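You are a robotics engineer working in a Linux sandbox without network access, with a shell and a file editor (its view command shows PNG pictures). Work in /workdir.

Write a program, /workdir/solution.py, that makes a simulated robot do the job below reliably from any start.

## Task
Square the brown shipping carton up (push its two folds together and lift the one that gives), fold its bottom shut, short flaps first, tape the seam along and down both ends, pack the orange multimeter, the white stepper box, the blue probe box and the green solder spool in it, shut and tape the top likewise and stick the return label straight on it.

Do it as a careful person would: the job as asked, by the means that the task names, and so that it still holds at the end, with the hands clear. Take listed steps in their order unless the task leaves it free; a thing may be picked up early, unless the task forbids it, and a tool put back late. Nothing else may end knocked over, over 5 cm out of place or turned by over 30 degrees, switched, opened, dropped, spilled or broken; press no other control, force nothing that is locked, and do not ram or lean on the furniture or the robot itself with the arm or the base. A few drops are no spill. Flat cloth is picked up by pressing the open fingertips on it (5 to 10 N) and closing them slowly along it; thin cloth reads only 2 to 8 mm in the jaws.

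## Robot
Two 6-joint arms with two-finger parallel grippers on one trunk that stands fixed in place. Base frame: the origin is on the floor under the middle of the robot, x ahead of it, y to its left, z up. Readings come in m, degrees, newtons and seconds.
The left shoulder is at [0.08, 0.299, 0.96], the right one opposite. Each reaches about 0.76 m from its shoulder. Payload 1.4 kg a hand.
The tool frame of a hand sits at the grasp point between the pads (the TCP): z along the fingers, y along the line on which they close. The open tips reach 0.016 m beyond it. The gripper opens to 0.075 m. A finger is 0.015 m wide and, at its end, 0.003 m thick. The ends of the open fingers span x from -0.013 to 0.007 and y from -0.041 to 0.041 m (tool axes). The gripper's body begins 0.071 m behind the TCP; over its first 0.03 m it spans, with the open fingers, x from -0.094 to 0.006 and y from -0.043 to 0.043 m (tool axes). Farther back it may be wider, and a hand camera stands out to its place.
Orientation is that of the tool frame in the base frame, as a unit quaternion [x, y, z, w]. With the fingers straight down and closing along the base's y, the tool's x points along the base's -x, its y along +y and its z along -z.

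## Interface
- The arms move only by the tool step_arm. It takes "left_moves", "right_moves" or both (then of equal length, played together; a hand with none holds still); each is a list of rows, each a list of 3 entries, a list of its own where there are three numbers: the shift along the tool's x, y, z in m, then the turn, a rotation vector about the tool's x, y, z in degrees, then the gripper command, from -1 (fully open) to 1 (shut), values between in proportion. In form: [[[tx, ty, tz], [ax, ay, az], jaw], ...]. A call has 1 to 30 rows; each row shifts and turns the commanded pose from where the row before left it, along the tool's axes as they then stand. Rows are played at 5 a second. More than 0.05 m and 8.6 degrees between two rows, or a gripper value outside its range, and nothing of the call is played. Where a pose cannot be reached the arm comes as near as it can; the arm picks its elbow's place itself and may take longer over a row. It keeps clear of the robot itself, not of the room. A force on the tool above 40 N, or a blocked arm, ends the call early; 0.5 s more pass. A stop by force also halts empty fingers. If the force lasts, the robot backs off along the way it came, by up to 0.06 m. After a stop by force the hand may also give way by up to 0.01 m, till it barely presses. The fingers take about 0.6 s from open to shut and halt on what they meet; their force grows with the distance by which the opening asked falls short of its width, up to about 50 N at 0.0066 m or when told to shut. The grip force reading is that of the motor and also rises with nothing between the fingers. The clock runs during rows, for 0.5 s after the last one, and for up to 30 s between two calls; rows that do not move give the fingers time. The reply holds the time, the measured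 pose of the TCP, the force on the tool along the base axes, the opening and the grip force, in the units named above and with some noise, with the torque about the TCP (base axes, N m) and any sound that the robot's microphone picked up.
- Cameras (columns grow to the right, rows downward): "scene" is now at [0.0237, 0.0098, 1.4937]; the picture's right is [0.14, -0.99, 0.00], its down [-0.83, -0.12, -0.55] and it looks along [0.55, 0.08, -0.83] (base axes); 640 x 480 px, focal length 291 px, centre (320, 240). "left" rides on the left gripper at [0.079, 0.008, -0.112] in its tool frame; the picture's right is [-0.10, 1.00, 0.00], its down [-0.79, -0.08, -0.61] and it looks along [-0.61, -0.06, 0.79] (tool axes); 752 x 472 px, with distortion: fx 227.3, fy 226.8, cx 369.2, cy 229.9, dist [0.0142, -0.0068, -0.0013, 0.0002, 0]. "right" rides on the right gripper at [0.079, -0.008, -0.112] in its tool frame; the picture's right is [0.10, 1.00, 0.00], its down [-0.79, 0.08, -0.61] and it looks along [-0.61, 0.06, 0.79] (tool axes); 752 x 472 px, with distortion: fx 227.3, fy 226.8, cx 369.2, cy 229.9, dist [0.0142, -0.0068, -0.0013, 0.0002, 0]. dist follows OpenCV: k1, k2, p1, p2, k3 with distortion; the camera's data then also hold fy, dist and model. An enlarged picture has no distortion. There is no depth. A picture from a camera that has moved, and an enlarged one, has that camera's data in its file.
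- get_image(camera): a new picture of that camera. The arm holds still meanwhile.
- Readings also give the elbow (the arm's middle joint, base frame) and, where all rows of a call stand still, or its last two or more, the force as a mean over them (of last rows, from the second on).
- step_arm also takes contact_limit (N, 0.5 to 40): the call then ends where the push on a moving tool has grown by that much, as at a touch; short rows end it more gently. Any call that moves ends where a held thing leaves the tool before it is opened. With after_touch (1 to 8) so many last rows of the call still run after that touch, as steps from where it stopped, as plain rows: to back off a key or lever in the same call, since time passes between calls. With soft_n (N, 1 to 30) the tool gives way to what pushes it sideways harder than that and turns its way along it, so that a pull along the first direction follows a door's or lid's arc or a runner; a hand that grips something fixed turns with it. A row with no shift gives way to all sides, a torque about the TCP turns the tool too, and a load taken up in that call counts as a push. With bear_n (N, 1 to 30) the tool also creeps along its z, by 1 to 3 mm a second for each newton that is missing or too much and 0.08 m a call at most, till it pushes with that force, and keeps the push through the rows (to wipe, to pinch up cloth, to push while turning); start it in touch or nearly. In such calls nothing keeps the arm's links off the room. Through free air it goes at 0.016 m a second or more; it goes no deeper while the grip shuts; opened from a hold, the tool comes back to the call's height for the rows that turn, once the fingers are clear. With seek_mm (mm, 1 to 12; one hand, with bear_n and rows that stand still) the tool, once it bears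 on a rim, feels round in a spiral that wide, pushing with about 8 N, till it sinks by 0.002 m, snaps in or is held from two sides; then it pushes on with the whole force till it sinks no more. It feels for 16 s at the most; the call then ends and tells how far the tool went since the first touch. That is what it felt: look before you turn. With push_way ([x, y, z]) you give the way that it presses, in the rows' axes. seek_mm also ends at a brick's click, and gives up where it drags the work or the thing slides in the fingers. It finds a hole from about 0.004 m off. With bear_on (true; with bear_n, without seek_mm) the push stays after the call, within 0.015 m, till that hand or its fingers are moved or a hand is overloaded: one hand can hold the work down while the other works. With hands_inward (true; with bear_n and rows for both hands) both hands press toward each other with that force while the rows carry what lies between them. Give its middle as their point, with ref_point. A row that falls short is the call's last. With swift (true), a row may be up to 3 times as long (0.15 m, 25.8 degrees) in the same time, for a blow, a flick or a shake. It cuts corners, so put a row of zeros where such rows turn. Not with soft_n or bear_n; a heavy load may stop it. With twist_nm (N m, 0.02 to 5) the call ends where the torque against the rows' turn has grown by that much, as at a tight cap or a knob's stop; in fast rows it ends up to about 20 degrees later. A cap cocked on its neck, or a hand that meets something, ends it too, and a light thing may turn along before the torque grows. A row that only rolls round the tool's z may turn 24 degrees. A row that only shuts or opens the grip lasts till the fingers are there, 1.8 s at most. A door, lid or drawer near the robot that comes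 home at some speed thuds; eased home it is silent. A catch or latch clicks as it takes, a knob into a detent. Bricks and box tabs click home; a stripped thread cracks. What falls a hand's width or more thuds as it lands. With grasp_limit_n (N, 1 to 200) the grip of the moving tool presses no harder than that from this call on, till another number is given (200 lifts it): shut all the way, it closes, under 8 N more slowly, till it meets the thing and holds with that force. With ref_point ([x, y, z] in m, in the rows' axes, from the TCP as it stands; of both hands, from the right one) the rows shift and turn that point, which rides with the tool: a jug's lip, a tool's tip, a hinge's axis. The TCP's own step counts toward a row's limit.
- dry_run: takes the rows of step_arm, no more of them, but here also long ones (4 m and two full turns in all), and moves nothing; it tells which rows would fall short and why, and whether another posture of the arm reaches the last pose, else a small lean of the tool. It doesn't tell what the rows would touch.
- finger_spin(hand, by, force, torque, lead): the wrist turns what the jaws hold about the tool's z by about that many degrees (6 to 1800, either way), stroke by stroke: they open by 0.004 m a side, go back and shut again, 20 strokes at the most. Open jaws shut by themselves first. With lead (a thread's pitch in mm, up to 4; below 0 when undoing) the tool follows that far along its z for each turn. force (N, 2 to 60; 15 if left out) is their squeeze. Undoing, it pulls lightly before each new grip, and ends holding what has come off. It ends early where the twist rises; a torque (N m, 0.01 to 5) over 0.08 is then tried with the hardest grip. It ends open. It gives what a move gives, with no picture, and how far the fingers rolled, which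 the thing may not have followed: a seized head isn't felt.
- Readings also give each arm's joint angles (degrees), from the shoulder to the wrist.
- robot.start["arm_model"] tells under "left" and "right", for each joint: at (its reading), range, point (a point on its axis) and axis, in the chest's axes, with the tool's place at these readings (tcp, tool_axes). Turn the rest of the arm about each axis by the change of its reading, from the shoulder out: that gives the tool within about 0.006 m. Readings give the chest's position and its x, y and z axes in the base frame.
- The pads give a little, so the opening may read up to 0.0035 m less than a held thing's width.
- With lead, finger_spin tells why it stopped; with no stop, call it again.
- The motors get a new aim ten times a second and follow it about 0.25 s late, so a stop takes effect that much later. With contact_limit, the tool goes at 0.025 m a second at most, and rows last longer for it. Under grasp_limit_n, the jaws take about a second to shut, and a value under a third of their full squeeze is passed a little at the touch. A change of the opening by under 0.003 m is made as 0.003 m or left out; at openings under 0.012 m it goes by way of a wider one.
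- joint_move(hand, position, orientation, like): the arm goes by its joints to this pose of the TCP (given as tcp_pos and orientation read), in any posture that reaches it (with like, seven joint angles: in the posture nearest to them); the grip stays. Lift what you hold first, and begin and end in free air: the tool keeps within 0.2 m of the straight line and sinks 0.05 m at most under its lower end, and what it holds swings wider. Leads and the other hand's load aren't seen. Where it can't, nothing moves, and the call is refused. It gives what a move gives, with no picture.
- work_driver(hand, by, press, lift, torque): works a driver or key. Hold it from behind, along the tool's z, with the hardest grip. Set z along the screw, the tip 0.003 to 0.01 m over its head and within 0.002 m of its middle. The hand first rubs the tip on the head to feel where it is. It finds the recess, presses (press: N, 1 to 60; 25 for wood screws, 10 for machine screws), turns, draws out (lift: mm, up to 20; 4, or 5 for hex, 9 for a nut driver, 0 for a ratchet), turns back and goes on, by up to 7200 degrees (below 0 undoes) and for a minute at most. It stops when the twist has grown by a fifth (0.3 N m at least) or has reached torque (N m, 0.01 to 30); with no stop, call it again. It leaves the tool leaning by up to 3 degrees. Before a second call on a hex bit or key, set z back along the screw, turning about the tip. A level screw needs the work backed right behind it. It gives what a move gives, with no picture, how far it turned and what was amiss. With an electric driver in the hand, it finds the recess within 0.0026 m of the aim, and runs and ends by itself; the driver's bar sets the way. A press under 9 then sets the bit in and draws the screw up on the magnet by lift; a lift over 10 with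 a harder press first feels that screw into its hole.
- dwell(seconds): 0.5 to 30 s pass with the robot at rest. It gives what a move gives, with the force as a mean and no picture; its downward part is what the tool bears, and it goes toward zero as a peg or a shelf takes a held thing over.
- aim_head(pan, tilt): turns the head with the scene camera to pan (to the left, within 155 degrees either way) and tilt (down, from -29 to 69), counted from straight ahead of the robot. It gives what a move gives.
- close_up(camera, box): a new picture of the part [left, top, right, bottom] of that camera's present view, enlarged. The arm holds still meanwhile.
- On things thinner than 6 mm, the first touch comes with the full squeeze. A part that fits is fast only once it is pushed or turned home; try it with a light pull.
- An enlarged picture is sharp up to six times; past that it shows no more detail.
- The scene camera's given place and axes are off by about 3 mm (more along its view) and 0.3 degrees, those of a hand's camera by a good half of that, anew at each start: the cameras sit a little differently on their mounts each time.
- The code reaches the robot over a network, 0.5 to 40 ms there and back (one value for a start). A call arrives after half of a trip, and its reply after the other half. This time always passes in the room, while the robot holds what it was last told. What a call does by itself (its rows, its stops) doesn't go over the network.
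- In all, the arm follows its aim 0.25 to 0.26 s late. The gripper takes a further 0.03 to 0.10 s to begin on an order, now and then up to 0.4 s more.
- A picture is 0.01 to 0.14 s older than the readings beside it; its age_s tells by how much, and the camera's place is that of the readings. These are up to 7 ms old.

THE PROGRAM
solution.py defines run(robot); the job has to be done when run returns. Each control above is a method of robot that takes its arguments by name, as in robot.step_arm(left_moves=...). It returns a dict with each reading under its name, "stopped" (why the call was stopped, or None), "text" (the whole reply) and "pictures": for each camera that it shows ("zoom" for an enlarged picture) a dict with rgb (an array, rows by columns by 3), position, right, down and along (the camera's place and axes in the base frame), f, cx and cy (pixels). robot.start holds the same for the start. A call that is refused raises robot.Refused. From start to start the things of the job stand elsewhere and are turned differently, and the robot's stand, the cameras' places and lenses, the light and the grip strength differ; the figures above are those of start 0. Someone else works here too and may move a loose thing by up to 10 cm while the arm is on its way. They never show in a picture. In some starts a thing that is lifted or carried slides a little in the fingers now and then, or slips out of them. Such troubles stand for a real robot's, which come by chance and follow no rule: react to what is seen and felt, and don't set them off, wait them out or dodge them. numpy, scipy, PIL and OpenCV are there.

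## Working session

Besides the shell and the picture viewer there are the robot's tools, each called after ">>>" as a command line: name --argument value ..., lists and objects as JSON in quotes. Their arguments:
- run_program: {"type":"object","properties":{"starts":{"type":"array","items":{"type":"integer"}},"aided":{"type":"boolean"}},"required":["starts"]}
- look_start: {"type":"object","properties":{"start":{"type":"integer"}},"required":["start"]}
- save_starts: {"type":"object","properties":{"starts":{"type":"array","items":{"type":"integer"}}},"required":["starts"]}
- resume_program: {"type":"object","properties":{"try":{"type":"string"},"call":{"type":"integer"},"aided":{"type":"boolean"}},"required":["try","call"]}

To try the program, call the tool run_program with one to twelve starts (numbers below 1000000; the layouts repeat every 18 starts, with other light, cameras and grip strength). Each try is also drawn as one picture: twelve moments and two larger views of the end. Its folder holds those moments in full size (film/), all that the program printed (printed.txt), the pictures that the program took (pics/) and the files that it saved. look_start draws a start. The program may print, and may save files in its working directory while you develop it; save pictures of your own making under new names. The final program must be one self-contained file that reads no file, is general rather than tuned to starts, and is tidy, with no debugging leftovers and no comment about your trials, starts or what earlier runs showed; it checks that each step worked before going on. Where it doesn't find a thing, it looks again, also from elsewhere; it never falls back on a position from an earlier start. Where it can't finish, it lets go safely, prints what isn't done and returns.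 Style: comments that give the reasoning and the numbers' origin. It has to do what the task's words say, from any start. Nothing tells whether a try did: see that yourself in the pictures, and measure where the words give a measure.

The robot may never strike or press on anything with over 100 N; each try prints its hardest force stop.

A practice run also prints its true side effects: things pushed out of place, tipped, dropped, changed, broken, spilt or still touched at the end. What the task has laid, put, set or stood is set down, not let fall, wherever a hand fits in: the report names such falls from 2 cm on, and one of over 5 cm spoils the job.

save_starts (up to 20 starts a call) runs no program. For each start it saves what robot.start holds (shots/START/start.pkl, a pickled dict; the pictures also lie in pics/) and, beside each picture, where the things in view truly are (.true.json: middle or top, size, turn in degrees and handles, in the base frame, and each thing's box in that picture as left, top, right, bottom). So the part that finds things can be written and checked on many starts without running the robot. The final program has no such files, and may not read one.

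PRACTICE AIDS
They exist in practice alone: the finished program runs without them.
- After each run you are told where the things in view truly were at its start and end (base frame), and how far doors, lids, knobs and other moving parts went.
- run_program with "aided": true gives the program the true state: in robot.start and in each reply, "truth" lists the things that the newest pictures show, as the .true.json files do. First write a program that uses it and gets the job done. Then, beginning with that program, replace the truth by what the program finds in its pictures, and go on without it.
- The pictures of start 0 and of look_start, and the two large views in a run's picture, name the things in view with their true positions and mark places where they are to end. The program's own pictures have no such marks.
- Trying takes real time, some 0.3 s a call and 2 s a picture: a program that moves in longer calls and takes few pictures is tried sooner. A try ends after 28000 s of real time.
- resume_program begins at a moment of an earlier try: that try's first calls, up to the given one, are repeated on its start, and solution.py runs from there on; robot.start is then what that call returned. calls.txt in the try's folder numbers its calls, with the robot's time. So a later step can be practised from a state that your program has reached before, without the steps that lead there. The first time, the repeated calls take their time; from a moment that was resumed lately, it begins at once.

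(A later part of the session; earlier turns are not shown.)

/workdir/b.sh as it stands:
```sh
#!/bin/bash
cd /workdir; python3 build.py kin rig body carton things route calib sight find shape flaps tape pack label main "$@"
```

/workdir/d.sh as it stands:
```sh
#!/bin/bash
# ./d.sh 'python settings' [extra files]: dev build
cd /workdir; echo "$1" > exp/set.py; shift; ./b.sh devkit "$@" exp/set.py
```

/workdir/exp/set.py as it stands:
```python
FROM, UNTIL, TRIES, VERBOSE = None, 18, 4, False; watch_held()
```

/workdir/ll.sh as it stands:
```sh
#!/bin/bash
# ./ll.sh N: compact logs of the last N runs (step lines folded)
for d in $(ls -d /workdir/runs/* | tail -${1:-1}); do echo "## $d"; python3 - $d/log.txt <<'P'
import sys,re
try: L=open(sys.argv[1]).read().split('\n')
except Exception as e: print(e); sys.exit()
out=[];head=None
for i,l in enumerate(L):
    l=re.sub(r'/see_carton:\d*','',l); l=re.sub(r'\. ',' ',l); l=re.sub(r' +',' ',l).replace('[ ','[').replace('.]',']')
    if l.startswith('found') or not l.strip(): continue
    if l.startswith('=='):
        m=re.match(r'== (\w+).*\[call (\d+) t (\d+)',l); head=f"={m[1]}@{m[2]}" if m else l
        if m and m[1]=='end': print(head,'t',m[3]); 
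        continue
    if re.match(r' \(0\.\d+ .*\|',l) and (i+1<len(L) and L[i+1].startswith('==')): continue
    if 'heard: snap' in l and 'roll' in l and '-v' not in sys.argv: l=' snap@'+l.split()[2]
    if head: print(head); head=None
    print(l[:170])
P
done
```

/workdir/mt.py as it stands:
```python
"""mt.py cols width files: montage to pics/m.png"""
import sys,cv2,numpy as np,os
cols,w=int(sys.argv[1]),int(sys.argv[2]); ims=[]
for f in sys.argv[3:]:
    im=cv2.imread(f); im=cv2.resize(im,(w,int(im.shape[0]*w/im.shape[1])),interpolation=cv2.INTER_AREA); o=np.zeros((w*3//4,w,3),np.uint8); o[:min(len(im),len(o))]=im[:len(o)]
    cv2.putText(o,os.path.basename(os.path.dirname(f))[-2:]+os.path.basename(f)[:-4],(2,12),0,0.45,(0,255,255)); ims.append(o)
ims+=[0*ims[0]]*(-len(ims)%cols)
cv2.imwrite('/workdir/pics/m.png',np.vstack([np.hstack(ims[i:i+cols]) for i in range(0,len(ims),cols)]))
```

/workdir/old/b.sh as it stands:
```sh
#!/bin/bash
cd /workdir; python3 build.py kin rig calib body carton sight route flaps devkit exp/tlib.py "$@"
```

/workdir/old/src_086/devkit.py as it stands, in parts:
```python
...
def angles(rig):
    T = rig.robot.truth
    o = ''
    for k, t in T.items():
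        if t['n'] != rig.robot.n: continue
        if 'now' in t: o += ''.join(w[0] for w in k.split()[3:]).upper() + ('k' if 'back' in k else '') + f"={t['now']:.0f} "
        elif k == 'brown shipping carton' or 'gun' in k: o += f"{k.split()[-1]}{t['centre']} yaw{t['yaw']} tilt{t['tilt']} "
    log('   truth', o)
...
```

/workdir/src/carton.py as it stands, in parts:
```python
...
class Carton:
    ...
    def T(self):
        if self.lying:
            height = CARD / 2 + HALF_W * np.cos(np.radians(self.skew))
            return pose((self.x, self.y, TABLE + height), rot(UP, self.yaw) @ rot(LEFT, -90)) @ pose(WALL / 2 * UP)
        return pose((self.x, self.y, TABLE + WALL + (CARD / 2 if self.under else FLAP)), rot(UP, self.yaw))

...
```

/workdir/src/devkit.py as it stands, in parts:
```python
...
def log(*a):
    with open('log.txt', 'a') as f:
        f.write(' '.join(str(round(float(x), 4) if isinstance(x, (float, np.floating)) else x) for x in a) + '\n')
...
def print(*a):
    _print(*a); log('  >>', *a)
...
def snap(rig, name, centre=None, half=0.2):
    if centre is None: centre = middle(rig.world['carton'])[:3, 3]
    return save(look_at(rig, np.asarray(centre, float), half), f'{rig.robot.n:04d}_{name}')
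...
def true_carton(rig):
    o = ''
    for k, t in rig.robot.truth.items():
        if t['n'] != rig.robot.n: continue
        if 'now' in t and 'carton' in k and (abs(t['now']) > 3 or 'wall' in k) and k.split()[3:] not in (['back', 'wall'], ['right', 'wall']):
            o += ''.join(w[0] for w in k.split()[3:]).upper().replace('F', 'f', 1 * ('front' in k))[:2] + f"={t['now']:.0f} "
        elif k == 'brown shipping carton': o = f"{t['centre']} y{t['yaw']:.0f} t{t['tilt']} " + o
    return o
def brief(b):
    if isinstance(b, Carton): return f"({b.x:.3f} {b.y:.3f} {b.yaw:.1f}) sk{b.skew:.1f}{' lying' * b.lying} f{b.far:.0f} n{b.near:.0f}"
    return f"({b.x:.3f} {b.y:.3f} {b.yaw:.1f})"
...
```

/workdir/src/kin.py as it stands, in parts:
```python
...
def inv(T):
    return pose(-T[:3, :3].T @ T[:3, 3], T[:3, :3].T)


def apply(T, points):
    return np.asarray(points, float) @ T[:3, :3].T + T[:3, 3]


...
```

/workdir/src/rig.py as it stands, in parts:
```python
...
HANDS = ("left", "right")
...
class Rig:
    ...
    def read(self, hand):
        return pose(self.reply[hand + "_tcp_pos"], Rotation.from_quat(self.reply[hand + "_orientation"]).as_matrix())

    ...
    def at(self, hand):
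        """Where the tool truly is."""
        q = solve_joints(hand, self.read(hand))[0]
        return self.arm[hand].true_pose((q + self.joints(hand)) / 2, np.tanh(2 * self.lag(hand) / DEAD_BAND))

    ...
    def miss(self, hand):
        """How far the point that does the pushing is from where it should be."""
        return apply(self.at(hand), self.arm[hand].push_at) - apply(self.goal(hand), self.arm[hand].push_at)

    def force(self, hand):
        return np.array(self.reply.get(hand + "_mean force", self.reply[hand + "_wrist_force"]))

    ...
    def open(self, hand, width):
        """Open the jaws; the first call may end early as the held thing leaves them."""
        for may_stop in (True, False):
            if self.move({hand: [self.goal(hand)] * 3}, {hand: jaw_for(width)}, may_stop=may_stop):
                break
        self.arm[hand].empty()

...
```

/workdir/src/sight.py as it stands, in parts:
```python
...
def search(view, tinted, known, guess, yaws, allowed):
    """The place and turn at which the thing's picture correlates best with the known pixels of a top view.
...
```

```bash
cd /workdir && cat > lc.sh <<'E'
#!/bin/bash
cd /workdir; ./ll.sh $1 | grep -v "^ snap@" | grep -v "^ label\|^ gun \|degrees off" | sed 's/stopped in row [0-9]* //; s/ (the readings.*//; s/; the commanded.*//; s/the force on the tool passed its limit/force/' | awk '/^=/{printf "%s ", $0; next} {print}' | cut -c1-190
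E
chmod +x lc.sh; ./lc.sh 6
```

```text
## /workdir/runs/138_start39
=1@113  see 129 drag_flat:1458 (0.495 -0.070 -8.0) sk-88.0 lying f0 n0 -> (0.498 -0.061 -1.2) sk-88.0 lying f0 n0 | [0.515, 0.018, 0.742] y-91 t0 
 see 144 drag_flat:1458 (0.495 -0.070 -8.0) sk-88.0 lying f0 n0 -> (0.499 -0.063 -1.1) sk-88.0 lying f0 n0 | [0.515, 0.017, 0.742] y-91 t0 
 see 159 drag_flat:1458 (0.495 -0.070 -8.0) sk-88.0 lying f0 n0 -> (0.499 -0.063 -1.1) sk-88.0 lying f0 n0 | [0.515, 0.016, 0.742] y-91 t0 
=5@301  STOPPED call 347 shut_long_flaps:1750 (left hand): the held thing left the tool
 >> mishap: (left hand): the held thing left the tool
 at mishap [347] l: p[0.439 0.058 0.917] miss[0 0 0] F[0 0 2] w0.0618 r: p[0.428 -0.094 0.995] miss[-0.9 -0.4 1.7] F[0 -0 1] w0.0
 [0.442, -0.083, 0.866] y-27 t92 fB=36 LB=86 BB=24 LW=90 RB=85 
=6@360  resync 392 travel:764 r [-1 -4 8 -6 -2 1] -> [-0 -3 1 -3 -1 1]
 STOPPED call 413 draw_strip:1934/hold_beside_seam:1899 (left hand): the arm was blocked
 >> mishap: (left hand): the arm was blocked
 at mishap [413] l: p[0.438 0.053 0.972] miss[0 0 0] F[-1 1 5] w0.0024 r: p[0.571 -0.066 1.101] miss[52.4 -18.7 -10.4] F[1 -1 -1] w0.0219
 [0.488, -0.056, 0.889] y-30 t101 fB=48 LB=87 BB=27 LW=92 RB=114 
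 resync 425 travel:764 r [3 -10 7 11 -2 -0] -> [0 -1 1 2 -1 0]
 see 436 bring_back:1601 (0.464 -0.018 62.3) sk-3.0 f90 n90 -> (0.502 -0.003 52.9) sk-3.0 f93 n90 | [0.468, -0.062, 0.861] y-37 t90 
 STOPPED call 502 draw_strip:1934/hold_beside_seam:1899 (left hand): the arm was blocked
 >> mishap: (left hand): the arm was blocked
 at mishap [502] l: p[0.448 0.042 0.969] miss[0 0 0] F[-1 1 5] w0.0024 r: p[0.562 -0.094 1.101] miss[50.1 -27 -8.9] F[1 0 -1] w0.0219
 [0.484, -0.068, 0.889] y-39 t101 fB=49 LB=88 BB=26 LW=92 RB=114 
 resync 514 travel:764 r [4 -9 7 12 -3 1] -> [0 -1 1 2 -1 1]
 see 527 bring_back:1601 (0.462 -0.030 55.0) sk-3.0 f90 n90 -> (0.503 -0.009 38.0) sk-3.0 f25 n90 | [0.456, -0.053, 0.861] y-52 t90 
 STOPPED call 588 draw_strip:1934/hold_beside_seam:1899 (left hand): the arm was blocked
 >> mishap: (left hand): the arm was blocked
 at mishap [588] l: p[0.448 0.045 0.969] miss[0 0 0] F[1 1 6] w0.0024 r: p[0.558 -0.092 1.102] miss[48.7 -25.6 -8.2] F[0 -1 0] w0.0219
 [0.481, -0.064, 0.889] y-39 t101 fB=49 LB=88 BB=28 LW=92 RB=115 
 resync 600 travel:764 r [4 -9 7 10 -3 0] -> [0 -1 1 2 -1 1]
 see 613 bring_back:1601 (0.460 -0.029 54.4) sk-3.0 f90 n90 -> (0.500 -0.007 39.7) sk-3.0 f27 n90 | [0.454, -0.052, 0.861] y-51 t90 
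 STOPPED call 678 draw_strip:1934/hold_beside_seam:1899 (left hand): the arm was blocked
 >> mishap: (left hand): the arm was blocked
 at mishap [678] l: p[0.444 0.042 0.972] miss[0 0 0] F[0 1 5] w0.0024 r: p[0.555 -0.094 1.101] miss[48.1 -24.8 -7.2] F[1 1 -0] w0.0219
 [0.476, -0.068, 0.891] y-38 t102 fB=49 LB=88 BB=30 LW=92 RB=116 
 resync 690 travel:764 r [4 -8 7 10 -2 1] -> [0 -1 1 1 -1 1]
FAILED: (left hand): the arm was blocked
## /workdir/runs/138_start40
=1@116  see 133 drag_flat:1458 (0.480 0.080 -8.0) sk-88.0 lying f0 n0 -> (0.482 0.084 4.6) sk-88.0 lying f0 n0 | [0.483, 0.164, 0.742] y-85 t0 
 see 145 drag_flat:1458 (0.480 0.080 -8.0) sk-88.0 lying f0 n0 -> (0.482 0.084 4.6) sk-88.0 lying f0 n0 | [0.483, 0.164, 0.742] y-85 t0 
 see 158 drag_flat:1458 (0.480 0.080 -8.0) sk-88.0 lying f0 n0 -> (0.482 0.084 4.6) sk-88.0 lying f0 n0 | [0.483, 0.164, 0.742] y-85 t0 
 >> mishap: there is no room at the carton's folds
 at mishap [158] l: p[0.24 0.56 1.065] miss[0.5 0.6 5.3] F[1 -0 -5] w0.0749 r: p[0.239 -0.56 1.079] miss[-0.9 -0.2 13.7] F[2 -2 -0] w0.0
 [0.483, 0.164, 0.742] y-85 t0 
 see 174 drag_flat:1458 (0.480 0.080 -8.0) sk-88.0 lying f0 n0 -> (0.482 0.084 4.6) sk-88.0 lying f0 n0 | [0.483, 0.164, 0.742] y-85 t0 
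 see 185 drag_flat:1458 (0.480 0.080 -8.0) sk-88.0 lying f0 n0 -> (0.482 0.084 4.6) sk-88.0 lying f0 n0 | [0.483, 0.163, 0.742] y-85 t0 
 see 198 drag_flat:1458 (0.480 0.080 -8.0) sk-88.0 lying f0 n0 -> (0.482 0.084 4.6) sk-88.0 lying f0 n0 | [0.483, 0.163, 0.742] y-85 t0 
 >> mishap: there is no room at the carton's folds
 at mishap [198] l: p[0.241 0.561 1.066] miss[1.6 0.9 6.2] F[0 -0 -4] w0.0749 r: p[0.238 -0.558 1.081] miss[-1.4 1.2 15.5] F[1 -0 -1] w0.0
 [0.483, 0.163, 0.742] y-85 t0 
 see 213 drag_flat:1458 (0.480 0.080 -8.0) sk-88.0 lying f0 n0 -> (0.482 0.084 4.6) sk-88.0 lying f0 n0 | [0.483, 0.163, 0.742] y-85 t0 
 see 224 drag_flat:1458 (0.480 0.080 -8.0) sk-88.0 lying f0 n0 -> (0.482 0.084 4.6) sk-88.0 lying f0 n0 | [0.483, 0.163, 0.742] y-85 t0 
 see 236 drag_flat:1458 (0.480 0.080 -8.0) sk-88.0 lying f0 n0 -> (0.482 0.084 4.6) sk-88.0 lying f0 n0 | [0.483, 0.163, 0.742] y-85 t0 
 >> mishap: there is no room at the carton's folds
 at mishap [236] l: p[0.241 0.559 1.065] miss[1 -0.4 5 ] F[1 -2 -4] w0.0749 r: p[0.238 -0.558 1.081] miss[-1.7 2 15.8] F[0 -0 0] w0.0
 [0.483, 0.163, 0.742] y-85 t0 
 see 252 drag_flat:1458 (0.480 0.080 -8.0) sk-88.0 lying f0 n0 -> (0.482 0.084 4.6) sk-88.0 lying f0 n0 | [0.483, 0.163, 0.742] y-85 t0 
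 see 265 drag_flat:1458 (0.480 0.080 -8.0) sk-88.0 lying f0 n0 -> (0.482 0.084 4.6) sk-88.0 lying f0 n0 | [0.483, 0.163, 0.742] y-85 t0 
 see 278 drag_flat:1458 (0.480 0.080 -8.0) sk-88.0 lying f0 n0 -> (0.482 0.084 4.6) sk-88.0 lying f0 n0 | [0.483, 0.163, 0.742] y-85 t0 
 >> mishap: there is no room at the carton's folds
 at mishap [278] l: p[0.238 0.561 1.066] miss[-1.4 1.4 6 ] F[2 0 -4] w0.0749 r: p[0.238 -0.557 1.081] miss[-1.8 2.6 16.1] F[0 0 -0] w0.0
 [0.483, 0.163, 0.742] y-85 t0 
FAILED: there is no room at the carton's folds
## /workdir/runs/138_start41
=1@117  STOPPED call 147 square_up:1482 (right hand): force at 40 N
=6@313 =9@438  STOPPED call 475 pack:2108/take_item:2020 (left hand): the held thing left the tool
 >> mishap: (left hand): the held thing left the tool
 at mishap [475] l: p[0.443 0.279 0.842] miss[0 0 0] F[1 0 -0] w0.0 r: p[0.229 -0.559 1.061] miss[-11.3 1.1 0.6] F[-0 -0 -0] w0.0747
 [0.51, -0.063, 0.787] y-127 t90 LB=90 LW=88 
=13@642  >> mishap: the short flaps have not gone down
 at mishap [712] l: p[0.489 0.072 0.875] miss[0.9 0.1 -0.5] F[-7 4 2] w0.0028 r: p[0.394 0.006 0.866] miss[1.4 -0.9 19.5] F[-1 -10 17] w0.0
 [0.508, -0.024, 0.787] y-81 t90 fB=90 LB=90 BB=90 LW=88 LT=74 RT=83 
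=14@758  >> mishap: a long flap has not stayed bent
 at mishap [806] l: p[0.235 0.561 1.065] miss[-4.8 1.6 4.3] F[2 1 -2] w0.0639 r: p[0.238 -0.562 1.06 ] miss[-1.7 -2 0.4] F[2 -1 -4] w0.0
 [0.487, 0.026, 0.787] y-36 t90 
 >> mishap: a long flap has not stayed bent
 at mishap [851] l: p[0.234 0.562 1.067] miss[-5.5 2.1 6.3] F[0 1 -3] w0.0639 r: p[0.236 -0.561 1.057] miss[-3.7 -1.5 -2.4] F[1 1 -5] w0.0
 [0.489, 0.029, 0.787] y-36 t90 
 >> mishap: the far flap has not gone down
 at mishap [876] l: p[0.436 0.042 0.85 ] miss[7.2 -2.7 20.7] F[-6 3 24] w0.0745 r: p[0.41 -0.091 0.884] miss[5.2 4.2 0.8] F[-3 -5 2] w0.0025
 [0.492, 0.04, 0.787] y-35 t90 fB=90 LB=90 BB=90 LW=88 fT=49 LT=89 RT=85 
 STOPPED call 881 clear_hands:2338/draw_back:769 (left hand): the held thing left the tool
 resync 887 travel:764 r [1 -1 7 -6 -3 1] -> [1 -1 1 -2 -1 1]
 see 890 shut_long_flaps:1724 (0.442 -0.031 55.2) sk1.9 f55 n8 -> (0.482 0.096 25.4) sk1.9 f87 n11 | [0.556, 0.129, 0.787] y-65 t90 
 see 910 slide:1357 (0.445 -0.030 55.0) sk1.9 f87 n11 -> (0.451 -0.011 56.8) sk1.9 f87 n11 | [0.496, 0.051, 0.789] y-34 t91 BB=90 LW=88 fT=40 LT=88 BT=-5 RT=83 RB=90 
=15@936  NOTE 989 draw_strip:1942/roll:1913 heard: rip, snap, rip
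=16@1008  NOTE 1041 lay_label:2249/open:421 left hand out of reach, approached as far as the arm can: ro
=17@1049 =end@1148 t 2467 ## /workdir/runs/138_start42
=1@122  STOPPED call 148 square_up:1480 (left hand): force at 40 N
 see 173 square_up:1518 (0.465 -0.089 1.8) sk-6.0 lying f0 n0 -> (0.501 -0.085 6.9) sk-3.9 lying f0 n0 | [0.502, -0.072, 0.742] y-83 t0 
=5@277  STOPPED call 297 shut_long_flaps:1741 (left hand): the arm was blocked
 >> mishap: (left hand): the arm was blocked
 at mishap [297] l: p[0.473 0.05 0.928] miss[0 0 0] F[-1 1 2] w0.064 r: p[0.402 -0.107 0.957] miss[2.2 -15.8 -1.3] F[-0 -0 2] w0.0027
 [0.4, -0.1, 0.861] y-37 t90 BB=43 LB=84 LW=87 fT=5 RB=89 
 NOTE 305 clear_hands:2338/draw_back:769 right hand out of reach, approached as far as the arm can: r
 resync 306 draw_back:769 r [1 -9 -5 -1 1 -1] -> [0 -0 -0 -0 1 -1]
=6@354 =10@539  >> mishap: the stepper box cannot be reached
 at mishap [566] l: p[0.242 0.56 1.07 ] miss[1.4 0.2 9.6] F[5 4 4] w0.0295 r: p[0.232 -0.554 1.063] miss[-8.3 6 2.6] F[0 -0 0] w0.0749
 [0.498, 0.045, 0.787] y-53 t90 
=11@632  >> mishap: the probe box is nowhere to be seen
 at mishap [660] l: p[0.243 0.561 1.069] miss[2.9 1.5 9.4] F[6 5 4] w0.075 r: p[0.237 -0.559 1.061] miss[-2.9 1 1.5] F[4 -3 2] w0.0749
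 [0.5, -0.046, 0.787] y-128 t90 
=15@905 =16@977 =17@1022 =end@1123 t 2463 ## /workdir/runs/138_start43
=1@113  STOPPED call 140 square_up:1480 (right hand): force at 40 N
=6@309 =11@542  >> mishap: the left hand has missed the probe box
 at mishap [555] l: p[0.352 0.361 0.766] miss[-0.9 1.3 -0.1] F[1 -1 3] w0.0 r: p[0.238 -0.556 1.064] miss[-2.4 3.8 4.1] F[0 -0 0] w0.0749
 [0.515, -0.057, 0.787] y-126 t90 
 again probe box 561 see_again:2570 (0.335 0.370 59.7) (0.349 0.294 56.8)
=15@792  NOTE 846 draw_strip:1942/roll:1913 heard: rip, snap, rip
=16@865  resync 911 travel:761 r [-1 -4 4 -3 1 -1] -> [-1 -2 1 -2 1 -0]
=17@913 =end@1006 t 2098 ## /workdir/runs/138_start44
=1@113  STOPPED call 141 square_up:1480 (right hand): force at 40 N
 STOPPED call 142 square_up:1482 (right hand): force at 40 N
 STOPPED call 143 square_up:1487 (right hand): force at 40 N
 see 166 square_up:1518 (0.424 0.008 -0.0) sk-6.0 lying f0 n0 -> (0.451 0.015 6.1) sk-5.1 lying f0 n0 | 
=6@310 =10@508  again stepper box 516 see_again:2570 (0.336 0.405 -28.9) (0.391 0.422 -29.2)
=15@761  NOTE 769 go_down_on:1218/come_over:1196 right hand out of reach, approached as far as the arm can: r
 >> mishap: it found no way there; nothing moved
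 at mishap [770] l: p[0.237 0.561 1.068] miss[-3.1 1.7 7.2] F[1 0 -4] w0.0639 r: p[0.282 -0.384 0.826] miss[0 0 0] F[6 -3 -2] w0.0478
 [0.484, 0.025, 0.787] y-36 t90 
 NOTE 783 go_down_on:1218/come_over:1196 right hand out of reach, approached as far as the arm can: r
 >> mishap: it found no way there; nothing moved
 at mishap [784] l: p[0.236 0.562 1.071] miss[-3.9 2.8 10 ] F[1 0 -2] w0.0639 r: p[0.283 -0.384 0.825] miss[0 0 0] F[-4 2 0] w0.0478
 [0.484, 0.025, 0.787] y-36 t90 
 NOTE 795 come_over:1195/travel:761 right hand out of reach, approached as far as the arm can: r
 >> mishap: it found no way there; nothing moved
 at mishap [796] l: p[0.235 0.563 1.072] miss[-4.6 3.3 11.6] F[1 1 -1] w0.0639 r: p[0.278 -0.382 0.826] miss[0 0 0] F[-2 -2 3] w0.0478
 [0.484, 0.025, 0.787] y-36 t90 
 NOTE 812 take_gun:1811/go_down_on:1221 right hand out of reach, approached as far as the arm can: r
 resync 813 go_down_on:1221 r [5 16 3 -19 3 4] -> [1 1 1 -3 1 1]
 NOTE 855 draw_strip:1942/roll:1913 heard: rip, snap, rip
=16@874 =17@914 =18@988  again gun 1000 see_again:2570 (0.267 -0.419 39.9) (0.282 -0.412 41.1)
=end@1013 t 2139 
```

```bash
cd /workdir && python3 mt.py 3 520 runs/138_start39/s_0348_mishap.png runs/138_start39/s_03[56]*step5.png runs/138_start39/s_0414_mishap.png runs/138_start42/s_0298_mishap.png runs/138_start42/s_0299_mishap_left.png runs/138_start39/s_0349_mishap_left.png
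```

```text
(no output)
```

View /workdir/pics/m.png

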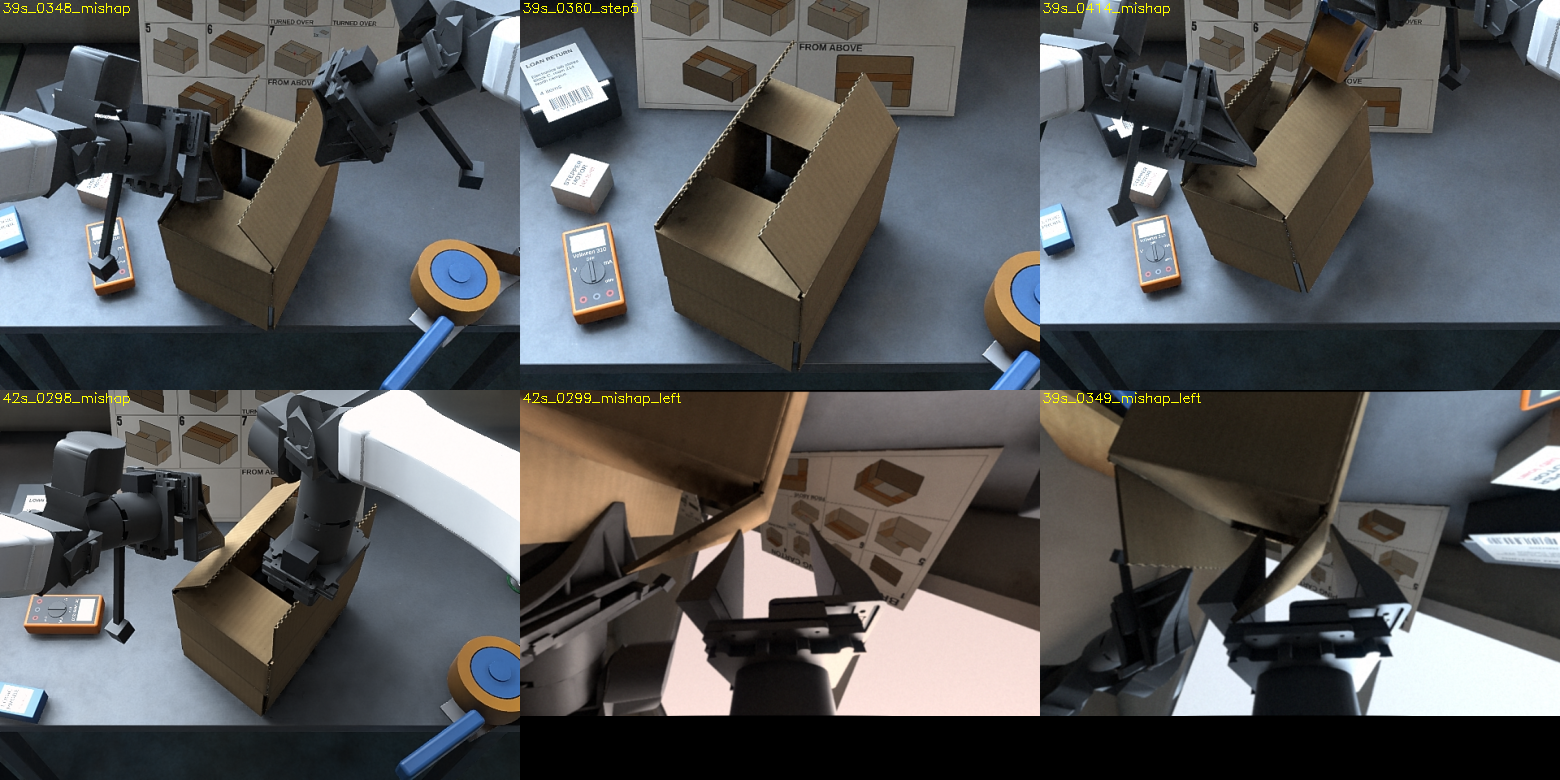

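```bash
cd /workdir && cat > exp/one.py <<'E'
_pf = push_flap
def tell(rig, hand, name, label):
    box = rig.world['carton']; snap(rig, label, box.T[:3, 3], 0.16)
    C = inv(box.T)
    log(label, rig.robot.n, *[f"{h[0]}:{(1000*apply(C @ rig.at(h), rig.arm[h].push_at)).round()} m{(1000*C[:3,:3]@rig.miss(h)).round()} F{(C[:3,:3]@rig.force(h)).round()}" for h in HANDS], 'lead', round(1000*np.linalg.norm(rig.arm[hand].aim[:3,3]-rig.read(hand)[:3,3])), true_carton(rig))
def push_flap(rig, hand, name, finger, angles, forces=None):
    if name == 'far':
        log(brief(rig.world['carton'])); tell(rig, hand, name, 'f0')
        for a, f in zip(angles, forces):
            _pf(rig, hand, name, finger, [a], [f]); tell(rig, hand, name, f'f{a}')
    else: _pf(rig, hand, name, finger, angles, forces); tell(rig, hand, name, f'n{angles[-1]}')
E
./d.sh 'FROM, UNTIL, TRIES, VERBOSE = ("138_start39","5"), 5, 1, False' exp/one.py
```

```text
(no output)
```

>>> resume_program --try "138_start39" --call 301 --aided true

```text
start 39: the program ran to its end; ended at 685 s after 56 calls; force stops 0; side effects: none; picture: runs/139_start39/film.png
truly, at the start (base frame, m): brown shipping carton middle [0.488, -0.007, 0.742], turned -68.0 degrees; orange multimeter middle [0.455, 0.197, 0.755], turned -74.0 degrees; brown shipping carton inside top [0.451, -0.022, 0.818], turned -68.0 degrees; white stepper box middle [0.573, 0.225, 0.759], turned -19.0 degrees; blue probe box middle [0.497, 0.356, 0.752], turned -65.0 degrees; green solder spool middle [0.5, -0.49, 0.754], turned 175.0 degrees; return label middle [0.692, 0.257, 0.815], turned -61.0 degrees; white sleeve middle [0.449, 0.538, 0.762], turned 90.0 degrees; white sleeve middle [0.449, 0.564,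 0.762], turned 90.0 degrees; white sleeve middle [0.449, 0.512, 0.762], turned 90.0 degrees; red thumb nut middle [0.408, 0.634, 0.746], turned -90.0 degrees; white sleeve middle [0.449, 0.486, 0.762], turned 90.0 degrees; brown shipping carton front bottom flap middle [0.41, -0.039, 0.742], turned to 0.0 degrees (shut 90.0, open 0.0); brown shipping carton left bottom flap middle [0.401, -0.005, 0.748], turned to 0.0 degrees (shut 90.0, open 0.0); brown shipping carton back bottom flap middle [0.467, -0.178, 0.751], turned to 0.0 degrees (shut 90.0, open 0.0); ball castor middle [0.494, 0.525, 0.765], turned -90.0 degrees
truly, at the end (base frame, m): brown shipping carton middle [0.424, -0.08, 0.861], turned -39.0 degrees; orange multimeter middle [0.455, 0.197, 0.755], turned -74.0 degrees; brown shipping carton inside top [0.472, -0.02, 0.901], turned -39.0 degrees; white stepper box middle [0.573, 0.225, 0.759], turned -19.0 degrees; blue probe box middle [0.497, 0.356, 0.752], turned -65.0 degrees; green solder spool middle [0.5, -0.49, 0.754], turned 175.0 degrees; return label middle [0.692, 0.257, 0.815], turned -61.0 degrees; brown shipping carton left bottom flap middle [0.415, 0.026, 0.906], turned to 86.1 degrees (shut 90.0, open 0.0); brown shipping carton back bottom flap middle [0.511, 0.026, 0.942], turned to 25.7 degrees (shut 90.0, open 0.0); brown shipping carton front bottom flap middle [0.438, -0.062, 0.938], turned to 35.9 degrees (shut 90.0, open 0.0); brown shipping carton back wall middle [0.522, 0.039, 0.861], turned to 90.6 degrees (shut 90.0, open 0.0); brown shipping carton left wall middle [0.386, 0.05, 0.861], turned to 89.4 degrees (shut 90.0, open 0.0); brown shipping carton right bottom flap middle [0.531, -0.066, 0.907], turned to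 84.7 degrees (shut 90.0, open 0.0); brown shipping carton back top flap middle [0.522, 0.039, 0.778], turned to 0.3 degrees (shut 90.0, open 0.0); brown shipping carton left top flap middle [0.386, 0.05, 0.782], turned to 0.2 degrees (shut 90.0, open 0.0); brown shipping carton right wall middle [0.56, -0.09, 0.861], turned to 89.4 degrees (shut 90.0, open 0.0)
truly, parts that move: brown shipping carton front bottom flap turns from 90 (shut) to 0 (open) degrees: 0 at the start, -13.4 to 76.8 on the way, 35.9 at the end; brown shipping carton left bottom flap turns from 90 (shut) to 0 (open) degrees: 0 at the start, 0 to 128.5 on the way, 86.1 at the end; brown shipping carton back bottom flap turns from 90 (shut) to 0 (open) degrees: 0 at the start, -10 to 69.5 on the way, 25.7 at the end; brown shipping carton left wall turns from 90 (shut) to 0 (open) degrees: 2 at the start, 2 to 135 on the way, 89.4 at the end; brown shipping carton back wall turns from 90 (shut) to 0 (open) degrees: 178 at the start, 45 to 178 on the way, 90.6 at the end; brown shipping carton left top flap turns from 90 (shut) to 0 (open) degrees: 0 at the start, 0 to 0.3 on the way, 0.2 at the end; brown shipping carton front top flap turns from 90 (shut) to 0 (open) degrees: 0 at the start, -0.9 to 2.1 on the way, 0.6 at the end; brown shipping carton back top flap turns from 90 (shut) to 0 (open) degrees: -0 at the start, -8.6 to 4.4 on the way, 0.3 at the end
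mishap: stopped in row 5 (left hand): the held thing left the tool; the commanded pose is now the measured one
```

```bash
cd /workdir && ./lc.sh 1; python3 mt.py 3 520 runs/139*/s_*_f*.png
```

```text
## /workdir/runs/139_start39
=5@301 (0.452 -0.030 55.9) sk-3.0 f30 n-0
f0 323 l:[56 36 62] m[-1 -0 0] F[3 -9 2] r:[-75 4 38] m[1 1 3] F[-1 1 6] lead 11 [0.421, -0.086, 0.862] y-35 t90 LB=83 BB=32 LW=89 RB=87 
f45 325 l:[33 34 52] m[-1 -2 3] F[2 0 5] r:[-76 3 37] m[-0 -0 2] F[-8 3 2] lead 27 [0.42, -0.087, 0.862] y-35 t90 LB=85 BB=46 LW=88 RB=88 
f60 327 l:[9 39 34] m[-12 3 -2] F[2 0 7] r:[-74 4 37] m[1 1 2] F[-6 2 3] lead 37 [0.42, -0.087, 0.862] y-35 t90 LB=88 BB=68 LW=88 
f75 329 l:[9 43 8] m[-7 7 -13] F[2 1 8] r:[-74 3 37] m[1 0 2] F[0 -1 7] lead 38 [0.421, -0.087, 0.861] y-35 t90 LB=85 BB=35 LW=88 RB=88 
f90 331 l:[12 43 6] m[-3 7 2] F[-1 4 16] r:[-74 3 37] m[1 0 2] F[-3 2 3] lead 55 [0.421, -0.087, 0.861] y-35 t90 LB=85 BB=33 LW=88 RB=88 
f90 333 l:[11 42 6] m[-3 6 2] F[-2 4 15] r:[-74 3 37] m[1 0 2] F[-2 2 3] lead 55 [0.421, -0.087, 0.861] y-35 t90 LB=85 BB=33 LW=88 RB=88 
n15 346 l:[13 40 10] m[-2 4 6] F[5 6 20] r:[-52 1 72] m[14 -3 12] F[-11 5 -1] lead 26 [0.426, -0.089, 0.873] y-34 t95 fB=14 LB=87 BB=35 LW=88 BT=-8 RB=88 
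n30 348 l:[14 40 9] m[-1 4 5] F[7 4 18] r:[-34 1 70] m[16 -3 13] F[-13 5 -1] lead 25 [0.427, -0.089, 0.876] y-34 t95 fB=27 LB=88 BB=36 LW=88 BT=-9 RB=88 
n60 350 l:[17 39 9] m[3 3 5] F[2 9 18] r:[-14 -0 47] m[11 -4 11] F[-5 -0 8] lead 31 [0.429, -0.087, 0.871] y-34 t94 fB=52 LB=88 BB=34 LW=88 BT=-4 RB=88 
n90 352 l:[19 38 9] m[4 2 5] F[0 10 20] r:[-6 -0 17] m[13 -4 12] F[-0 -2 9] lead 51 [0.431, -0.085, 0.861] y-34 t90 fB=77 LB=89 BB=30 LW=88 BT=4 RB=88 
 STOPPED call 354 shut_long_flaps:1750 (left hand): the held thing left the tool
 >> mishap: (left hand): the held thing left the tool
 at mishap [354] l: p[0.445 0.056 0.918] miss[0 0 0] F[2 -0 2] w0.0639 r: p[0.41 -0.093 0.996] miss[1.1 -0.5 2.6] F[-0 1 0] w0.0
 [0.424, -0.08, 0.861] y-39 t90 fB=36 LB=86 BB=26 LW=89 RB=85 
```

View /workdir/pics/m.png

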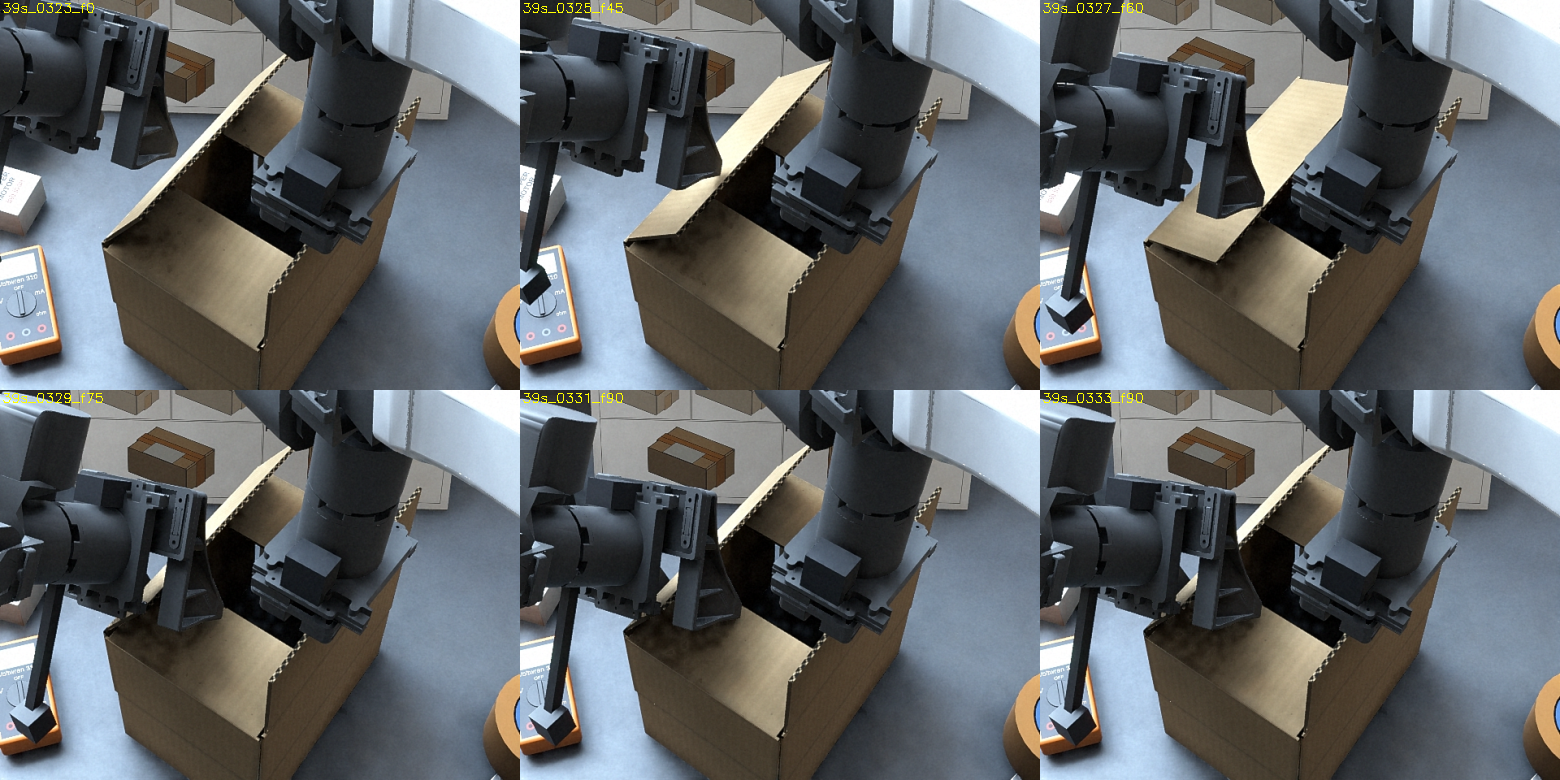

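```bash
cd /workdir && for d in runs/1{16,21,34,38}_*; do python3 - $d <<'E'
import sys,re
L=open(sys.argv[1]+'/log.txt').read().split('\n'); o=sys.argv[1][5:].replace('start','')+' '
for i,l in enumerate(L):
    if re.match(r'== (5|6|14|15) ',l) and i:
        m=re.search(r'f(-?\d+) n(-?\d+) \|(.*)',L[i-1])
        if m: o+=f"[{m[1]},{m[2]}:"+','.join(re.findall(r'[fB][BT]=(?!90|0)-?\d+',m[3]))+'] '
print(o)
E
done; python3 mt.py 3 520 runs/138_start41/s_*step9.png runs/138_start41/s_*step12.png runs/138_start41/s_0713_mishap.png runs/138_start41/s_0807_mishap.png runs/138_start41/s_0877_mishap.png runs/138_start41/s_*step18.png
```

```text
116_27 [33,0:] [56,45:] [29,0:] [53,40:] 
116_28 [32,0:] [54,41:] [34,0:] [53,39:] 
116_29 [32,0:] [93,38:] [31,0:] [82,38:] 
116_30 [32,0:] [58,46:] [30,0:] [52,41:] 
121_31 [34,0:] [55,44:] [32,0:] [54,42:] 
121_32 
121_33 [31,0:] [50,42:] [33,0:] [52,39:] 
121_34 [32,0:] [65,44:] [30,0:] [50,41:] 
121_35 
121_38 [32,0:] [45,47:] [31,0:] [52,40:] 
134_36 [32,0:] [55,42:] [31,0:] [53,39:] 
134_37 [32,0:] [55,45:] [28,0:] [72,44:] 
134_50 [32,0:] [54,39:] [28,0:] [53,40:] 
134_53 [33,0:] [53,43:] [29,0:] [53,40:] 
138_39 [30,0:] [88,35:] 
138_40 
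138_41 [33,0:] [54,50:] [31,0:] [54,38:] 
138_42 [33,0:] [57,48:] [32,0:] [53,41:] 
138_43 [34,0:] [56,46:] [29,0:] [55,39:] 
138_44 [33,0:] [55,43:] [30,0:] [50,41:] 
```

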